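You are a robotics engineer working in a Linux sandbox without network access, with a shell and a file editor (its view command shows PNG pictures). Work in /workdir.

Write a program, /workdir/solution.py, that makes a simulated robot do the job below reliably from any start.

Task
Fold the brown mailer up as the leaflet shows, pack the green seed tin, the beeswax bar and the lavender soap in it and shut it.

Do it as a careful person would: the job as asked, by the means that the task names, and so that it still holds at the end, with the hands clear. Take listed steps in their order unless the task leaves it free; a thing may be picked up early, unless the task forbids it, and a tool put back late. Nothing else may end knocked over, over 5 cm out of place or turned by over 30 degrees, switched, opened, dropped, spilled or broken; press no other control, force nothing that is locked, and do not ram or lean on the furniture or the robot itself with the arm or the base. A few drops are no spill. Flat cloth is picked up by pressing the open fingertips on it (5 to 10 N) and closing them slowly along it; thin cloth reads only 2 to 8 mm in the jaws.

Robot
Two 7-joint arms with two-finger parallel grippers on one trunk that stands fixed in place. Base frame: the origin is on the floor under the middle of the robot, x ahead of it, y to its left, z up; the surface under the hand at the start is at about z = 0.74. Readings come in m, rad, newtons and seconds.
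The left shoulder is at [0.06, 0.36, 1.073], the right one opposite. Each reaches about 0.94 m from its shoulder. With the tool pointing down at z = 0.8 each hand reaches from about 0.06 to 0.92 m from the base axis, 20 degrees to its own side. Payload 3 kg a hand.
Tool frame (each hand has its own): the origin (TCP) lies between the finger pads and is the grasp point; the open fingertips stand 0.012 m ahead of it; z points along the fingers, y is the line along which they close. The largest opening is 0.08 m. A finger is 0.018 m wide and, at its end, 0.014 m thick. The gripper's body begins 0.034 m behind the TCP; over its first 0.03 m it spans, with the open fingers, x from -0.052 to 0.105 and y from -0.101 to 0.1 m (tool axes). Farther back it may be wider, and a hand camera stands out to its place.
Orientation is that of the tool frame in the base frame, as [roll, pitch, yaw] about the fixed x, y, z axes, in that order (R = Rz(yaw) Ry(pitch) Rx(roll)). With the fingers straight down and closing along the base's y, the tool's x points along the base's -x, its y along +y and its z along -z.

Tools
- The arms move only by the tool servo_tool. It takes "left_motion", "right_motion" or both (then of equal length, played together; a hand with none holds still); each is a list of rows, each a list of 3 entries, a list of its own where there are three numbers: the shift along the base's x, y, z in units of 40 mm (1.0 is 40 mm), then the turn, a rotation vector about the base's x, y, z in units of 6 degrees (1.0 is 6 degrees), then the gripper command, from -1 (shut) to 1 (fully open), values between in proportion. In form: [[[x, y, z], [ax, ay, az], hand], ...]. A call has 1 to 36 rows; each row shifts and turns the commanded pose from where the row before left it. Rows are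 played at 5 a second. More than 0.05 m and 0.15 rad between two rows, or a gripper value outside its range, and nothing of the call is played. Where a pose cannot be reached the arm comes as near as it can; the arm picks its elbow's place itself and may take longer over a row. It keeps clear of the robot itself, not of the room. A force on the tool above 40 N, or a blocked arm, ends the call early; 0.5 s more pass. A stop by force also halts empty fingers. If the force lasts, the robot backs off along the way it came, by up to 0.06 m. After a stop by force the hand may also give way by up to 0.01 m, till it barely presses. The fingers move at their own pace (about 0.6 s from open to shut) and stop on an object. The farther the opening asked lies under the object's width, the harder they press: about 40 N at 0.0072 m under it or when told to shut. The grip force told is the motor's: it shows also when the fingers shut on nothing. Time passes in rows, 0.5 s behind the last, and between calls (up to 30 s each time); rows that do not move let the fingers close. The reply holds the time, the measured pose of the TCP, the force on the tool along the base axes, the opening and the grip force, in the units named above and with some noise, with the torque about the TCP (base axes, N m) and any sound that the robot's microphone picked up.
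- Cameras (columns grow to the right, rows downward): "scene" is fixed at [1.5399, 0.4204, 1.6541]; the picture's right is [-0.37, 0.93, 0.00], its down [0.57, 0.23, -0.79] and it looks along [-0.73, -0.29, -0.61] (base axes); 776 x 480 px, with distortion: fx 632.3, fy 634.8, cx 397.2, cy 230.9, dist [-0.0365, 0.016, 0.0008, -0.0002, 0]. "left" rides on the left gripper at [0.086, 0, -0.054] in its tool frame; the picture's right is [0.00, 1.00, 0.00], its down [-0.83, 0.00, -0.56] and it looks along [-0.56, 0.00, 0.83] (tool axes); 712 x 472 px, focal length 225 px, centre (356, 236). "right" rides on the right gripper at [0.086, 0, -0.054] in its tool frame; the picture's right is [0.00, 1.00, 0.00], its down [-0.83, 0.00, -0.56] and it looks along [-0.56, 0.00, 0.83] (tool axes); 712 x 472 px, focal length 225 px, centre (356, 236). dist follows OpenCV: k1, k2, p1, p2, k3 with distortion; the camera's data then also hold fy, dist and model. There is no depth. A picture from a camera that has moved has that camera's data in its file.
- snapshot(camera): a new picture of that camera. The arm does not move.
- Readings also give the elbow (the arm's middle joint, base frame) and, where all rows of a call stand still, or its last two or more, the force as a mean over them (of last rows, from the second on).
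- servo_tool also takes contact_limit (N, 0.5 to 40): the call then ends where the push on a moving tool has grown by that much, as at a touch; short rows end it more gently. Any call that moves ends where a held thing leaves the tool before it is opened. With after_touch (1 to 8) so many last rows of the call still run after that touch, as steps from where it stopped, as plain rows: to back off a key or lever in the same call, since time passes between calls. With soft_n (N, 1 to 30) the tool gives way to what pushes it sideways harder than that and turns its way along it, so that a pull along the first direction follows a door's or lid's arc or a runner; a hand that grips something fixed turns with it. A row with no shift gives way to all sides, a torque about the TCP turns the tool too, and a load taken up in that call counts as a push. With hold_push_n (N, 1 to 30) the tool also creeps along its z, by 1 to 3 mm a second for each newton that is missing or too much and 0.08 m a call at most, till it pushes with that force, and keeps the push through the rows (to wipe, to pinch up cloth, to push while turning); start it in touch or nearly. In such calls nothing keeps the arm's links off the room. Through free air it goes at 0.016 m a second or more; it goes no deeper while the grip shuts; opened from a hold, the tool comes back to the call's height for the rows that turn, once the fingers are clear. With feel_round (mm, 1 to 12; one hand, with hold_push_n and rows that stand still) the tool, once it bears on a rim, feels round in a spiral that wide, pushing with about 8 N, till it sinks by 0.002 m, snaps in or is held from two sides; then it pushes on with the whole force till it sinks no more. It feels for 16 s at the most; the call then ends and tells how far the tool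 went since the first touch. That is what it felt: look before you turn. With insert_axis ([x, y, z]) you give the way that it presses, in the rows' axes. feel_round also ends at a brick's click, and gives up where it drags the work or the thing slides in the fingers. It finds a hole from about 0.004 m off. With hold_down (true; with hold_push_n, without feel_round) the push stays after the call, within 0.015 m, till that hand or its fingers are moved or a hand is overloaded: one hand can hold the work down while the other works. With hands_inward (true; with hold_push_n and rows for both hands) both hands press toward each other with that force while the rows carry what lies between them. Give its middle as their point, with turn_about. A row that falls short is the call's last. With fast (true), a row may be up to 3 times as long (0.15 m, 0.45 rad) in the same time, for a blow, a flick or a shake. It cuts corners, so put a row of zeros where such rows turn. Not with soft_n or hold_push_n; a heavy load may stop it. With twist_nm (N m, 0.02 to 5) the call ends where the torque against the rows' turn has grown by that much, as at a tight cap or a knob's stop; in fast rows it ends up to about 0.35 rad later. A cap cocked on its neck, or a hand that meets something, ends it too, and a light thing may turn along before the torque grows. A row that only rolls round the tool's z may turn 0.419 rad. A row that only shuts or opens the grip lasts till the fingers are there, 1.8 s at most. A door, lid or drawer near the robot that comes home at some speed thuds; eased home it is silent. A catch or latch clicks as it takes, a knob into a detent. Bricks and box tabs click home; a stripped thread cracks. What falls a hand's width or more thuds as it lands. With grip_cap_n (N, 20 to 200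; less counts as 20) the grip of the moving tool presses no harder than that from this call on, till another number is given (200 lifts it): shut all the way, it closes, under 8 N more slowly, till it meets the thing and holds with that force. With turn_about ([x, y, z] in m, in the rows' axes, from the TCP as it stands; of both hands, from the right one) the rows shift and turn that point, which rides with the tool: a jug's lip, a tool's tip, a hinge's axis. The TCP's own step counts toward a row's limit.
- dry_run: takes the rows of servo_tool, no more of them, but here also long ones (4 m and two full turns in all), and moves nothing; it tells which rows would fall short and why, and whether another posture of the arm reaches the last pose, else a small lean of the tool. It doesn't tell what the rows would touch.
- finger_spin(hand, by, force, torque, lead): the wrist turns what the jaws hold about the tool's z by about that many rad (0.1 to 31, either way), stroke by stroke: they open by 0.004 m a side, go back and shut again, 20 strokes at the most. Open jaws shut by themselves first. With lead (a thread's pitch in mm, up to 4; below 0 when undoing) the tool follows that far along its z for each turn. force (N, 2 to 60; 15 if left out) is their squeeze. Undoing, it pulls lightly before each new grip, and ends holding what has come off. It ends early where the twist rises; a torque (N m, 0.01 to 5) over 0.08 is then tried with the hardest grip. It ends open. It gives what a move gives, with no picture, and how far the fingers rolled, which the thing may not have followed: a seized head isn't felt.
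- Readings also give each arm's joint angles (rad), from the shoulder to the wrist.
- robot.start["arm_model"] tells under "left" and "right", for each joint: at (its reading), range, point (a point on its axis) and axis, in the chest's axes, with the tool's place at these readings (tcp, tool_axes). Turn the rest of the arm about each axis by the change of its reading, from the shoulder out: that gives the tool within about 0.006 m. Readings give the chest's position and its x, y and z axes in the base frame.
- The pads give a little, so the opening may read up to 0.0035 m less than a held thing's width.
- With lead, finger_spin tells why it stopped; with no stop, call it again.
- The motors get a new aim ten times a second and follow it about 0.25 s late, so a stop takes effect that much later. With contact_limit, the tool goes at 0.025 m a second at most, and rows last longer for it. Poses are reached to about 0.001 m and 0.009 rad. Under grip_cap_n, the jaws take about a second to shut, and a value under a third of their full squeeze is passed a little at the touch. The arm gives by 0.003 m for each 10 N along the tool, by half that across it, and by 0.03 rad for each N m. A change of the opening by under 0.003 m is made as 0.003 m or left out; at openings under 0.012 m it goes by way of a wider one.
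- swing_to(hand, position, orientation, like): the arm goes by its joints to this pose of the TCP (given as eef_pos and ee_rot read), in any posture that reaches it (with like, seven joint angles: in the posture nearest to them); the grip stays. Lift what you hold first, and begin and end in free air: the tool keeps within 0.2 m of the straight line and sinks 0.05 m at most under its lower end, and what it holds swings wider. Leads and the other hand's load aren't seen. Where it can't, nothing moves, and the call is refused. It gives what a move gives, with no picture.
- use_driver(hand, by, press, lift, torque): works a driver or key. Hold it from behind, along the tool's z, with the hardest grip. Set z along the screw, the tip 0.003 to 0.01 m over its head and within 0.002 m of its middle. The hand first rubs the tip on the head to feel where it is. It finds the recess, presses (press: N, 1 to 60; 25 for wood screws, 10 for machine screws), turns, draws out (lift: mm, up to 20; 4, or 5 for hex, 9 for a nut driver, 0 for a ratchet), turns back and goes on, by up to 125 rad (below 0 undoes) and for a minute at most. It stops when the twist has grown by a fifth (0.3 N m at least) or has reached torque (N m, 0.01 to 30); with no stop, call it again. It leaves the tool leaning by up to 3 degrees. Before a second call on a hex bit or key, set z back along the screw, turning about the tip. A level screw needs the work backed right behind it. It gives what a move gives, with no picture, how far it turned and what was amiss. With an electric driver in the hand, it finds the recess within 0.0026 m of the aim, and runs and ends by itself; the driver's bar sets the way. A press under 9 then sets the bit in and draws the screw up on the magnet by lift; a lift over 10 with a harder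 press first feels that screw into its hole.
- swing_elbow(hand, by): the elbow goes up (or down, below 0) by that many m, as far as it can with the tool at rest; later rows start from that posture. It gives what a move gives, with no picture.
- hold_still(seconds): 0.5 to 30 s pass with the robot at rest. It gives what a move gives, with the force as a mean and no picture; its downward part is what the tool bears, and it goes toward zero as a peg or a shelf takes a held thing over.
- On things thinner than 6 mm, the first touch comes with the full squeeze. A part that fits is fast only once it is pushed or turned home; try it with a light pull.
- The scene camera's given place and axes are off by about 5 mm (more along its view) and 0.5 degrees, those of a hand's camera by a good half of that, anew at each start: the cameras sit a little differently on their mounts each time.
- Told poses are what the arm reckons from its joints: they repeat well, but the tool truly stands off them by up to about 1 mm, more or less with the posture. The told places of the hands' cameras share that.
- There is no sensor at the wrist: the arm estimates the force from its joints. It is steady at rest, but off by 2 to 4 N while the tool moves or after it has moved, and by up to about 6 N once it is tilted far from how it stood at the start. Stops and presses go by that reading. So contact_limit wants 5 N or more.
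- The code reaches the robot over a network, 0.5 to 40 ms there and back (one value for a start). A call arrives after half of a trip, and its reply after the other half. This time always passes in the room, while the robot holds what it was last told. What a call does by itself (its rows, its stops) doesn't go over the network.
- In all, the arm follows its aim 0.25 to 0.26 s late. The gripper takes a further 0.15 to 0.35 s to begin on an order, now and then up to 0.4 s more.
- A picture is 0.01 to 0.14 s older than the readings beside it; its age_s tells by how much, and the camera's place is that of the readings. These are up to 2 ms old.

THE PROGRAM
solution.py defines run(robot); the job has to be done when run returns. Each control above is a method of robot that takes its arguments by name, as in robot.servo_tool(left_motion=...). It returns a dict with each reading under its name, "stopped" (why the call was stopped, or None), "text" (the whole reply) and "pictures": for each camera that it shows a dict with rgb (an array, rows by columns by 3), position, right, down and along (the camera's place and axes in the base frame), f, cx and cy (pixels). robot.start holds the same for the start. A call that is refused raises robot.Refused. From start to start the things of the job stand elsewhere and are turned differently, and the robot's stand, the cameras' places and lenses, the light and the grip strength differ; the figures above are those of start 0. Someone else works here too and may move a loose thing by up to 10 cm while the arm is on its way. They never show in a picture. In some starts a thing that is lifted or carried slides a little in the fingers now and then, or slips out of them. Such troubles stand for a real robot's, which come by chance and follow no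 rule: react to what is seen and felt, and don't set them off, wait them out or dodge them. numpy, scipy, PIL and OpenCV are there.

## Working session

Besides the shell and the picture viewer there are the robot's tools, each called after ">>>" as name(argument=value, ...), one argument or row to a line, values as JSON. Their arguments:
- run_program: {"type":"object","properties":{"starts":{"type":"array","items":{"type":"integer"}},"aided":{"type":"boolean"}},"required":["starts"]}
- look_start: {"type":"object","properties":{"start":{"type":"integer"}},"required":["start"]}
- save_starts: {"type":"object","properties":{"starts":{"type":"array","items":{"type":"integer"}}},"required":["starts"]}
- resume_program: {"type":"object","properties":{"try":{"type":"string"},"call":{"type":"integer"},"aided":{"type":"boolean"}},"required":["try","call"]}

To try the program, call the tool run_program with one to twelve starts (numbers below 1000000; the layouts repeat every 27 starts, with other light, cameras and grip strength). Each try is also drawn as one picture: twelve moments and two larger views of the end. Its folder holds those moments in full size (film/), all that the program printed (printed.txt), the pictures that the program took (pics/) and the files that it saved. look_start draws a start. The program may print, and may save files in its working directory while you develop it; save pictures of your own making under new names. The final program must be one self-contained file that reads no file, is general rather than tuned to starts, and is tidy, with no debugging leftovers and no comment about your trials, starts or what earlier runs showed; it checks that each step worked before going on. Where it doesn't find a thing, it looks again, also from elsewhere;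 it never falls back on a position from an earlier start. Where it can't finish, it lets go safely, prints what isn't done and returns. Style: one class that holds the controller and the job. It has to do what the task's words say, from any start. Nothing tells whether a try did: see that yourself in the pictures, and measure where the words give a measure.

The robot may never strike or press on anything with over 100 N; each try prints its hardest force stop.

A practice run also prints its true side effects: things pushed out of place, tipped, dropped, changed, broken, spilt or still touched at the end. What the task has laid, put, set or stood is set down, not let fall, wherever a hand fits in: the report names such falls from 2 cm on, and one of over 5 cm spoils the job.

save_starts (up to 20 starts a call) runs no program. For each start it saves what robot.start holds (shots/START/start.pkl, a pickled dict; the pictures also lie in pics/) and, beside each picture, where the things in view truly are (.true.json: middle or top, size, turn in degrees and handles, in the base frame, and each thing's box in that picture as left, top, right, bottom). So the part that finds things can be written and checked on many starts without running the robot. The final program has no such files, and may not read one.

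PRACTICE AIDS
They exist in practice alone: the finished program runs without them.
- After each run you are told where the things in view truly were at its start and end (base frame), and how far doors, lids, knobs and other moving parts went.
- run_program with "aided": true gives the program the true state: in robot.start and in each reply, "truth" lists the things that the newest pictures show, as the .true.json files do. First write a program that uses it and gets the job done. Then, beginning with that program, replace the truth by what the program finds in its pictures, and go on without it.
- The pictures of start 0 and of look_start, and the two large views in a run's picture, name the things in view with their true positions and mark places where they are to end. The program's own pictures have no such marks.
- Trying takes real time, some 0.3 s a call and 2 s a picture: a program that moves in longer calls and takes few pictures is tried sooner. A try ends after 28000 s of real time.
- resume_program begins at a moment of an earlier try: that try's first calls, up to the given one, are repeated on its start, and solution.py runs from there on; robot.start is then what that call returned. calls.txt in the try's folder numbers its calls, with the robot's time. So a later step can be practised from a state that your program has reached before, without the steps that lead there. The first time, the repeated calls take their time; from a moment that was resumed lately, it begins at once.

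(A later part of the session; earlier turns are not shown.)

```bash
cd /workdir && ls && wc -l src/*.py && cat src/a_head.py src/b_core.py
```

```text
__pycache__
arm.py
bak
build.sh
card.py
dbg.py
dbg2.py
dev_tail.py
ed.py
exp_all.py
exp_close.py
exp_close2.py
exp_ears.py
exp_pack.py
exp_side2.py
exp_sides.py
exp_tuck.py
exp_walls.py
exp_wings.py
geo.py
job.py
last.sh
lg.sh
lib.py
mall.sh
mkdev.sh
mkexp.sh
mock.py
off.py
ov.py
pics
rect.py
rp.py
runs
sh.py
shots
sm.sh
solution.py
src
start0
t.py
t0.py
t1.py
t2.py
t3.py
t4.py
t5.py
t6.py
tab.py
tab2.py
x1.py
x2.py
  155 src/a_head.py
  370 src/b_core.py
  224 src/c_see.py
  158 src/d_track.py
  181 src/e_goods.py
  567 src/f_fold.py
   68 src/g_main.py
 1723 total
"""Fold a roll-end mailer from its flat blank, pack three goods in it and shut it.

Lengths are in mm and angles in degrees. World points use the base's x and y, with z counted from the
table. Mailer points lie about the middle of its floor: x along the creases of the front and back
walls, y toward the lid. A pose is the place of the fingertips, the tool's axes and, if given, the
opening of the jaws.
"""
import contextlib
import itertools
import re
from functools import partial

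import cv2
import numpy as np
from scipy.linalg import block_diag
from scipy.optimize import least_squares
from scipy.spatial.transform import Rotation

HANDS = ("left", "right")
OTHER = {"left": "right", "right": "left"}
SIDE = {"left": 1, "right": -1}
TABLE = 740.0
TIP = 12.6
UP = np.array([0.0, 0.0, 1.0])

# The arms: modified Denavit-Hartenberg rows, the sense of each reading, and where they stand.
LINKS = ((0, 0, 0), (0, 0, -90), (0, 316, 90), (82.5, 0, 90), (-82.5, 384, -90), (0, 0, 90), (88, 0, 90))
SENSE = {"left": np.array([-1, 1, -1, -1, -1, -1, -1]), "right": np.array([1, 1, 1, -1, 1, -1, 1])}
SHOULDER = {"left": np.array([60, 360, 1073 - TABLE]), "right": np.array([60, -360, 1073 - TABLE])}
WRIST = 207 + TIP
STIFFNESS = 2.6  # newtons for each mm by which a hand is held off its aim
ARM = 17  # of an arm's spheres, so many cover its links and the rest its hand

# The leaflet's width, depth and height, and the height reckoned for anything else in the way.
LEAFLET = (420, 153, 265)
CLUTTER = 130

# The goods' length, width and height; which chroma differs from the table's, by how much, and from what height up.
GOODS = {
    "green seed tin": ((61, 43, 17), 0, -0.24, 10),
    "lavender soap": ((62, 40, 18), 1, -0.27, 0),
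    "beeswax bar": ((66, 34, 17), 1, 0.27, 0),
}

# In the order of packing: the side of the mailer, and the x at which each is let go and comes to rest.
PLACES = {"lavender soap": (-1, -30, -47.5), "green seed tin": (1, 30, 46), "beeswax bar": (0, -1.5, -1.5)}

CW, C0, W0, ST, PW, DW, OUT = 6, 0.12, 0.7, 0.8, 2, 0.3, 0.5
IN, TX = 3, 1
BASE, UN, PR, RR, IT, LOST = 0.3, 3, 0.05, 3, 12, 40

# The point about which the flat blank needs least room to turn.
PIVOT = np.array([0.0, 37.0, 3.0])

# Outlines that have to stay clear: with all flaps out, with the side flaps out, and of the finished box.
BOX = [(x, y, z) for x in (-96, 0, 96) for y, z in ((-55, 0), (55, 0), (125, 200))]
FLAPS = BOX + [(x, y, 0) for x in (-217, -150, 150, 217) for y in (-50, 0, 50)]
BLANK = FLAPS + [(x, y, 0) for x in (-135, -70, 0, 70, 135) for y in (-109, 120, 190, 260)]

# The orthophoto of the table: its cell size and the world place of every cell.
CELL = 4.0
GRID = np.stack(np.meshgrid(np.arange(100, 1150, CELL), np.arange(-650, 850, CELL), indexing="ij"), -1)
PLANE = np.dstack([GRID, np.zeros(GRID.shape[:2])])


def sin(degrees):
    return np.sin(np.radians(degrees))


def cos(degrees):
    return np.cos(np.radians(degrees))


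def wrap(degrees):
    return (degrees + 180) % 360 - 180


def bearing(vector):
    return np.degrees(np.arctan2(vector[1], vector[0]))


def turn(x=0.0, y=0.0, z=0.0):
    """The matrix of a rotation vector."""
    return cv2.Rodrigues(np.radians([x, y, z], dtype=float))[0]


def turn_between(start, end):
    """The rotation vector that takes one set of axes to another."""
    return Rotation.from_matrix(end @ start.T).as_rotvec(degrees=True)


def down(camera, lean_y=0.0, lean_x=0.0):
    """Tool axes with the fingers down, the camera toward a bearing and the wrist leaning to +y and +x."""
    c, s = cos(camera), sin(camera)
    return turn(y=lean_x) @ turn(x=-lean_y) @ np.array([[c, s, 0], [s, -c, 0], [0, 0, -1.0]])


def raised(pose, height):
    return (pose[0] + height * UP, *pose[1:])


def sides_of(outline):
    """The sides of a convex outline: start, way along, way out and length."""
    corners = np.c_[outline, np.zeros(len(outline))]
    for start, end in zip(corners, np.roll(corners, -1, 0)):
        length = np.linalg.norm(end - start)
        out = np.cross(end - start, UP) / length
        yield start, (end - start) / length, out * np.sign(out @ (start - corners.mean(0))), length


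def rim_of(outline):
    """Points along both faces of a panel's rim, points a millimetre farther along, and points just beside the rim."""
    rim = []
    for (start, along, out, length), face in itertools.product(sides_of(outline), (0, 3)):
        count = int(length / 18) + 1
        for point in start + np.outer(np.arange(count) + 0.5, along) * length / count:
            rim.append((point + face * UP, point + face * UP + along, point + np.clip(face, 0.1, 2.9) * UP + 0.8 * out))
    return np.swapaxes(rim, 0, 1)


def cut_panels():
    """The blank's panels, parents first: name -> (parent, point on the crease, way out of it, outline)."""
    def across(half):
        return half + [(-x, y) for x, y in half[::-1]]

    def along(half):
        return half + [(x, -y) for x, y in half[::-1]]

    panels = {
        "floor": (None, None, None, across([(93.3, -51.5), (93.3, 51.5)])),
        "front": ("floor", (0, -51.5), (0, -1), across([(90, -51.5), (90, -108.7)])),
        "back": ("floor", (0, 51.5), (0, 1), across([(90, 51.5), (90, 109.5)])),
        "lid": ("back", (0, 109.5), (0, 1), across([(82, 109.5), (82, 209.1)])),
        "tuck": ("lid", (0, 209.1), (0, 1), across([(81, 209.1), (81, 235), (74, 252), (58, 260.5)])),
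    }
    ear = [(90, 54.2), (133, 54.2), (137, 58.2), (137, 90.8), (112, 104.9), (90, 106.5)]
    wing = [(82, 112.5), (90, 114), (98, 117), (106, 123), (114, 131), (123, 143), (130.5, 155), (130.5, 187), (82, 202)]
    for side in (1, -1):
        for name, parent, outline in (
                ("front ear", "front", [(x, -y) for x, y in ear]),
                ("back ear", "back", ear),
                ("outer", "floor", along([(93.3, 52.7), (151.3, 52.7)])),
                ("top", ("outer", side), along([(151.3, 48.5), (158.2, 48.5)])),
                ("inner", ("top", side), along([(158.2, 48.5), (214.6, 45.6)])),
                ("wing", "lid", wing)):
            outline = [(side * x, y) for x, y in outline]
            panels[name, side] = (parent, (outline[0][0], 0), (side, 0), outline)
    return panels


PANELS = cut_panels()
CREASES = list(PANELS)[1:]
RIMS = {name: rim_of(panel[3]) for name, panel in PANELS.items()}
BOUNDS = {name: np.array([(*out[:2], out @ start) for start, _, out, _ in sides_of(panel[3])]) for name, panel in PANELS.items()}


class MailerJob:
    def __init__(self, robot):
        self.robot = robot
        self.reply = robot.start
        self.limits = np.array(robot.start["arm_model"]["left"]["range"]).T
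        self.aim = {hand: self.pose(hand) for hand in HANDS}
        self.gap = {hand: self.opening(hand) for hand in HANDS}
        self.mounts = {camera: np.zeros(6) for camera in ("scene",) + HANDS}
        self.wood = {camera: np.zeros(3) for camera in self.mounts}
        self.state = np.zeros(3 + len(CREASES))
        self.goods = {}
        self.locked = set()
        self.held = self.pressing = self.work_place = self.certainty = None
        self.leaflet = self.support = self.bare = self.siding = None
        self.clutter = np.full(GRID.shape[:2], np.inf)

    # ------------------------------------------------------------------ readings

    def pose(self, hand):
        axes = Rotation.from_euler("xyz", self.reply[hand + "_ee_rot"]).as_matrix()
        return np.array(self.reply[hand + "_eef_pos"]) * 1000 - TABLE * UP + TIP * axes[:, 2], axes

    def joints(self, hand):
        return np.array(self.reply[hand + "_joint angles"])

    def opening(self, hand):
        return self.reply[hand + "_finger_gap"] * 1000

    @property
    def centre(self):
        return np.array([*self.state[:2], 0.0])

    @property
    def yaw(self):
        return self.state[2]

    def angle(self, crease):
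        return self.state[3 + CREASES.index(crease)]

    def expect(self, angles):
        for crease, angle in angles.items():
            self.state[3 + CREASES.index(crease)] = angle

    def world(self, pose):
        """A pose given about the mailer, in the world."""
        spin = turn(z=self.yaw)
        return (self.centre + spin @ pose[0], spin @ pose[1], *pose[2:])

    def local(self, point):
        return (point - self.centre) @ turn(z=self.yaw)

    def footprint(self, shift=0):
        return self.stencil([panel[3] for panel in PANELS.values()], self.centre + shift, self.yaw)

    def folded(self):
        """For each panel, the turn and shift that take it from the flat blank to its place in the world."""
        places = {"floor": (turn(z=self.yaw), self.centre)}
        for crease, angle in zip(CREASES, self.state[3:]):
            parent, point, way, _ = PANELS[crease]
            spin, shift = places[parent]
            fold, point = turn(way[1] * angle, -way[0] * angle), np.array([*point, 1.5])
            places[crease] = spin @ fold, shift + spin @ (point - fold @ point)
        return places

    def rims(self):
        return np.hstack([RIMS[name] @ spin.T + shift for name, (spin, shift) in self.folded().items()])

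    def card_points(self):
        """World points along the rims of all panels."""
        return np.vstack([RIMS[name][0, RIMS[name][0, :, 2] > 0] @ spin.T + shift for name, (spin, shift) in self.folded().items()])

    # ------------------------------------------------------------------ the arms' shape

    @staticmethod
    def chain(hand, joints):
        """The frames of the seven links and of the fingertips."""
        frame = np.eye(4)
        frame[:3, 3] = SHOULDER[hand]
        frames = []
        for (a, d, twist), angle in zip(LINKS, SENSE[hand] * joints + (0, 0, 0, 0, 0, np.pi, 0)):
            c, s, ct, st = np.cos(angle), np.sin(angle), 1 - abs(twist) / 90, twist / 90
            frame = frame @ [[c, -s, 0, a], [s * ct, c * ct, -st, -st * d], [s * st, c * st, ct, ct * d], [0, 0, 0, 1]]
            frames.append(frame)
        return np.array(frames + [frame @ [[-1, 0, 0, 0], [0, -1, 0, 0], [0, 0, 1, WRIST], [0, 0, 0, 1]]])

    @staticmethod
    def hand_spheres(gap=0.0):
        """Spheres (x, y, z, radius) about the fingertips that cover fingers, gripper, camera and wrist."""
        body = [(0, y, z, 22) for y in np.linspace(-80, 80, 7) for z in (-68, -100)]
        fingers = [(0, side * (gap / 2 + radius * 0.85), z, radius)
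                   for side in (-1, 1) for z, radius in ((-8, 8), (-21, 10), (-36, 13))]
        camera = [(95, 0, -80, 21), (60, 0, -98, 12), (-42, -8, -62, 11), (-42, 8, -62, 11), (-42, 0, -82, 13)]
        return np.array(body + fingers + camera + [(0, 0, z, 45) for z in (-150, -190, -230, -265)])

    def hand_at(self, tip, axes, gap=0.0):
        balls = self.hand_spheres(gap)
        return np.c_[tip + balls[:, :3] @ axes.T, balls[:, 3]]

    def spheres(self, hand, joints, gap=0.0):
        """World spheres that cover a whole arm; the left arm is the right one's mirror image."""
        side = 1 if hand == "right" else -1
        frames = self.chain(hand, joints)
        links = {
            2: [(0, 0, z, 62) for z in (-220, -165, -110, -50)],
            3: [(0, 0, z, 62) for z in (-60, 0, 60)],
            4: [(0, 0, z, 60) for z in (-310, -260, -210)] + [(0, side * 78, z, 35) for z in (-200, -150, -100, -50)]
               + [(0, side * 75, 0, 52)],
            5: [(0, 0, 0, 52), (45, 20, 0, 52)],
            7: self.hand_spheres(gap),
        }
        return np.vstack([np.c_[np.array(balls)[:, :3] @ frames[link, :3, :3].T + frames[link, :3, 3], np.array(balls)[:, 3]]
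                          for link, balls in links.items()])

    def solve(self, hand, pose, joints, rounds=40):
        """Joints that reach a pose by least steps, as the robot's own controller takes them, and the miss."""
        for _ in range(rounds):
            frames = self.chain(hand, joints)
            tip = frames[7, :3, 3]
            error = np.r_[pose[0] - tip, 3.5 * turn_between(frames[7, :3, :3], pose[1])]
            miss = np.linalg.norm(error)
            if miss < 0.5:
                break
            axes = frames[:7, :3, 2] * SENSE[hand][:, None]
            rates = np.c_[np.cross(axes, tip - frames[:7, :3, 3]), 200 * axes].T
            step = rates.T @ np.linalg.solve(rates @ rates.T + 100 * np.eye(6), error * min(1, 80 / miss))
            joints = np.clip(joints + step, *self.limits)
        return joints, miss

    @staticmethod
    def spare_reach(hand, tips, axes):
        """How much farther from the shoulder the wrist could be with the fingertips at these places."""
        wrist = tips - WRIST * axes[:, 2] - SHOULDER[hand]
        along = wrist @ axes[:, 2]
        across = np.linalg.norm(wrist - along[..., None] * axes[:, 2], axis=-1)
        return 719 - np.hypot(along, across - 88)

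    def room(self, points, but=()):
        """How far world points are from the leaflet, the clutter and the loose goods."""
        room = np.maximum(self.at(self.clutter, points), points[..., 2] - CLUTTER)
        if self.leaflet:
            width, depth, height = LEAFLET
            x, y, z = np.moveaxis((points - self.leaflet[0]) @ turn(z=self.leaflet[1]), -1, 0)
            face = (z * depth - y * height) / np.hypot(depth, height)
            room = np.minimum(room, np.max([np.abs(x) - width / 2, face, z - height, y - depth - 50], 0))
        for name, (centre, yaw) in self.goods.items():
            if name not in (*but, self.held):
                beyond = np.abs((points - centre) @ turn(z=yaw)) - np.multiply(GOODS[name][0], (0.5, 0.5, 1))
                room = np.minimum(room, np.linalg.norm(beyond.clip(0), axis=-1))
        return room

    def hand_room(self, tips, axes, gap=0.0, but=()):
        """The room round a hand with its fingertips at each of these places."""
        balls = self.hand_spheres(gap)
        return (self.room(np.asarray(tips)[..., None, :] + balls[:, :3] @ axes.T, but) - balls[:, 3]).min(-1)

    @staticmethod
    def apart(these, those):
        """For each of these spheres, its distance from the nearest of those."""
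        return (np.linalg.norm(these[:, None, :3] - those[:, :3], axis=2) - those[:, 3]).min(1) - these[:, 3]

    def fixtures(self, hand):
        """Spheres over both shoulders' columns, the other shoulder and the mailer."""
        columns = [(*SHOULDER[side][:2], z, 70) for side in HANDS for z in (20, 100, 180)] + [(*SHOULDER[OTHER[hand]], 90)]
        card = self.card_points()
        return np.vstack([columns, np.c_[card, np.full(len(card), 4)]])

    def surroundings(self, hand):
        other = OTHER[hand]
        return np.vstack([self.spheres(other, self.joints(other), self.gap[other]), self.fixtures(hand)])

    def clearances(self, balls, around):
        """For each sphere of an arm beyond its shoulder, the distance from anything else."""
        return np.min([self.apart(balls, around), np.minimum(self.room(balls[:, :3]), balls[:, 2]) - balls[:, 3]], 0)[2:]

    @staticmethod
    def narrow(room):
        return max(0, 50 - room) ** 2 / 10

    def follow(self, hand, joints, way, around):
        """What it costs to servo through poses from these joints, and the arm's spheres at each of them."""
        miss, free, inward, shapes = 0.0, np.inf, 0.0, []
        for pose in way:
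            joints, error = self.solve(hand, pose, joints, 15)
            miss, free, inward = max(miss, error), min(free, np.abs(joints - self.limits).min()), max(inward, -joints[2])
            shapes.append(self.spheres(hand, joints, self.gap[hand]))
        room = min(self.clearances(balls[:ARM], around).min() for balls in shapes)
        return 30 * miss + max(0, 28 - 100 * free) ** 2 / 8 + 80 * inward ** 2 + self.narrow(room), np.array(shapes)

    def postures(self, hand, way, around):
        """Postures in which to begin a way, the plainest first: cost, joints and the spheres along the way."""
        heading = np.radians(bearing(way[0][0] - SHOULDER[hand])) * SENSE[hand][0]
        for wrist, swivel in itertools.product((0, 2, -2), (0, 0.7, -0.7, 1.4)):
            seed = np.array([heading - 0.8 * swivel, 0.3 + 0.4 * abs(swivel), swivel, 1.9, wrist, 0.9, 0])
            seed[6] = np.radians(bearing(way[0][1][:, 0] @ self.chain(hand, seed)[7, :3, :3])) * SENSE[hand][6]
            seed[6] = np.clip((seed[6] - self.limits[:, 6].mean() + np.pi) % (2 * np.pi) - np.pi + self.limits[:, 6].mean(), *self.limits[:, 6])
            joints, _ = self.solve(hand, way[0], seed)
            cost, shapes = self.follow(hand, joints, way, around)
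            cost += 8 * abs(swivel) + 3 * abs(wrist) + np.abs(joints - self.joints(hand)).max()
            yield cost, joints, shapes

    def effort(self, hand, way):
        """The cost of a way in its best posture, with the other arm out of the way."""
        return min(option[0] for option in self.postures(hand, way, self.fixtures(hand)))

    def posture(self, hand, way, partner=()):
        """The cost and the joints of the best posture for a way that leaves room for the other hand's coming one."""
        other = OTHER[hand]
        partners = list(self.postures(other, partner, self.fixtures(other))) if partner else []
        options = []
        for cost, joints, mine in self.postures(hand, way, self.fixtures(hand) if partner else self.surroundings(hand)):
            cost += min([more + self.narrow(min(self.apart(np.vstack(these[:, :ARM]), np.vstack(those)).min()
                                                for these, those in ((mine, theirs), (theirs, mine))))
                         for more, _, theirs in partners], default=0)
            options.append((cost, joints))
            if cost < 8:
                break
        return min(options, key=lambda option: option[0])

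    # ------------------------------------------------------------------ moving

    def move(self, left=(), right=(), step=30.0, sweep=7.0, retries=2, **options):
        """Servo through world poses, both hands in time. Returns why the robot stopped early, if it did."""
        ways = {hand: way for hand, way in zip(HANDS, (left, right)) if len(way)}
        rows, heading = {hand: [] for hand in ways}, []
        for index in range(max(map(len, ways.values()))):
            legs = {}
            for hand, way in ways.items():
                (was, were), (tip, axes, *gap) = self.aim[hand], way[min(index, len(way) - 1)]
                legs[hand] = tip - was - TIP * (axes - were)[:, 2], turn_between(were, axes)
                self.aim[hand], self.gap[hand] = (np.array(tip, float), axes), gap[0] if gap else self.gap[hand]
            size = max(max(np.linalg.norm(shift) / step, np.linalg.norm(spin) / sweep) for shift, spin in legs.values())
            count = int(size + 0.999) or 1
            heading += [index] * count
            for hand, (shift, spin) in legs.items():
                rows[hand] += [[(shift / count / 40).tolist(), (spin / count / 6).tolist(), min(self.gap[hand] / 40 - 1, 1)]] * count
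        for first in range(0, len(heading), 36):
            self.reply = self.robot.servo_tool(**{hand + "_motion": rows[hand][first:first + 36] for hand in rows}, **options)
            stop, aims = self.reply["stopped"], dict(self.aim)
            if not stop:
                continue
            touched = "as much as was asked" in stop or "left the tool" in stop
            self.aim.update({hand: self.pose(hand) for hand in (ways if touched else HANDS)})
            if touched:
                return stop
            snagged = re.search(rf"row (\d+) \({self.pressing} hand\)", stop)
            if not snagged or not retries:
                raise RuntimeError(stop)
            if self.pressing not in ways:
                self.go(self.pressing, aims[self.pressing], step=4, retries=0)
            index = heading[min(first + int(snagged[1]), len(heading)) - 1]
            return self.move(left[index:] or left[-1:], right[index:] or right[-1:], step, sweep, retries - 1, **options)
        for hand in ways:
            if np.linalg.norm(self.pose(hand)[0] - self.aim[hand][0]) > 16:
                raise RuntimeError(f"the {hand} hand fell short")
        return None

    def go(self, hand, *way, **options):
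        return self.move(**{hand: way}, **options)

    def work(self, hand, *way, **options):
        """Servo through poses given about the mailer."""
        return self.go(hand, *map(self.world, way), **options)

    def shift(self, hand, by=(0, 0, 0), back=0.0, **options):
        """Move a hand by a world vector and back along its fingers."""
        tip, axes = self.aim[hand]
        return self.go(hand, (tip + by - back * axes[:, 2], axes), **options)

    def grip(self, hand, gap, force=200):
        self.go(hand, (*self.aim[hand], gap), grip_cap_n=force)

    def wait(self, seconds):
        self.reply = self.robot.hold_still(seconds=seconds)
        if self.reply["stopped"]:
            raise RuntimeError(self.reply["stopped"])

    def press(self, hand, force, axes=None):
        """Press the fingertips straight down on flat card, by aiming so far under it that the arm gives."""
        tip, were = self.aim[hand]
        self.pressing = hand
        for _ in range(2):
            level = min(self.pose(hand)[0][2], 5.5)
            self.go(hand, (np.array([*tip[:2], level - force / STIFFNESS]), were if axes is None else axes), step=4, sweep=3)
        if self.pose(hand)[0][2] > 10:
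            raise RuntimeError(f"the {hand} hand is not pressing on flat card")

    def lift_off(self, height):
        """Raise the hand that presses on the card."""
        tip, axes = self.aim[self.pressing]
        self.go(self.pressing, (np.array([*tip[:2], 10]), axes), (np.array([*tip[:2], 10 + height]), axes), step=12)
        self.pressing = None

    def let_go(self, hand, gap=30, back=50):
        """Open and draw back; shutting the jaws there tells whether the card has clung to a finger."""
        tip, axes = self.aim[hand]
        for _ in range(4):
            self.grip(hand, gap)
            self.go(hand, *[(tip - distance * axes[:, 2], axes) for distance in (4, 10, 18, 28, back)], step=16)
            self.grip(hand, 0, 20)
            if self.opening(hand) < 1.2:
                return
            self.go(hand, (tip, axes), step=8, contact_limit=8)
        raise RuntimeError(f"the card clings to the {hand} hand")

    def routes(self, hand, way, partner=()):
        """Free swings to the first of these world poses, in the posture that suits them all: both ends, and the joints."""
        around = self.surroundings(hand)
        goal = self.posture(hand, way, partner)[1]

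        def room_at(joints):
            return self.clearances(self.spheres(hand, joints, self.gap[hand]), around).min()

        def climb(pose, joints, height):
            rise, path, miss = max(0, height - pose[0][2]), [], 0
            for by in np.linspace(0, rise, int(rise / 40) + 1)[1:]:
                joints, miss = self.solve(hand, raised(pose, by), joints)
                path.append(joints)
            return raised(pose, rise * bool(path))[:2], joints, path, miss

        routes = []
        for heights in ((0, 0), (150, 0), (150, 150), (260, 0), (0, 260), (260, 260), (350, 350), (450, 450)):
            ends, (start, end), climbs, misses = zip(*map(climb, (self.aim[hand], way[0]), (self.joints(hand), goal), heights))
            swing = np.linspace(start, end, 14)[1:-1]
            room = min(map(room_at, itertools.chain(swing, *climbs)))
            tips, line = np.array([self.chain(hand, joints)[7, :3, 3] for joints in swing]), np.linspace(ends[0][0], ends[1][0], 20)
            if tips[:, 2].min() < line[:, 2].min() - 35 or np.linalg.norm(tips[:, None] - line, axis=2).min(1).max() > 180:
                room = min(room, line[:, 2].min() - 50 - LEAFLET[2])  # the robot will find a way of its own
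            routes.append((min(room, 25) - 5 * max(sum(misses) - 1, 0), ends, end))
            if routes[-1][0] >= 25:
                break
        least = min(0, room_at(self.joints(hand)))
        return [route for room, *route in sorted(routes, key=lambda route: -route[0]) if room >= least]

    def travel(self, hand, *way, partner=(), yielding=False):
        """Swing to the first of these world poses. Where no way is free, the other hand yields if it is idle."""
        for (start, (tip, axes)), joints in self.routes(hand, way, partner):
            if np.linalg.norm(start[0] - self.aim[hand][0]) > 1:
                self.go(hand, start, step=40)
            try:
                self.reply = self.robot.swing_to(
                    hand=hand, position=((tip - TIP * axes[:, 2] + TABLE * UP) / 1000).tolist(),
                    orientation=Rotation.from_matrix(axes).as_euler("xyz").tolist(), like=joints.tolist())
            except self.robot.Refused:
                continue
            if self.reply["stopped"]:
                raise RuntimeError(self.reply["stopped"])
            self.aim[hand] = self.pose(hand)
            if np.linalg.norm(tip - way[0][0]) > 1 or way[0][2:] not in ((), (self.gap[hand],)):
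                self.go(hand, way[0], step=40)
            return
        other = OTHER[hand]
        if yielding or self.aim[other][0][2] < 200:
            raise RuntimeError(f"no free way for the {hand} hand")
        self.travel(other, (np.array([420, 480 * SIDE[other], 400]), down(110 * SIDE[other])), yielding=True)
        self.travel(hand, *way, partner=partner, yielding=True)

    def come(self, hand, *way, partner=()):
        """Travel to the first of these poses about the mailer."""
        self.travel(hand, *map(self.world, way), partner=[self.world(pose) for pose in partner])

    def park(self, *hands, wide=False):
        """Take hands up and aside: with their cameras on the mailer, or out of the other's way."""
        for hand in sorted(hands, key=lambda hand: (self.aim[hand][0][2] > 300, -self.aim[hand][0][2])):
            side = SIDE[hand]
            y = side * max(side * self.centre[1] + 200, 350 if wide else -np.inf)
            tip, axes = np.array([min(self.centre[0] - 60, 520), y, 315]), down(110 * side, 18 * side)
            if np.linalg.norm(tip - self.aim[hand][0]) > 40 or np.linalg.norm(turn_between(self.aim[hand][1], axes)) > 10:
                self.travel(hand, (tip, axes))
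```

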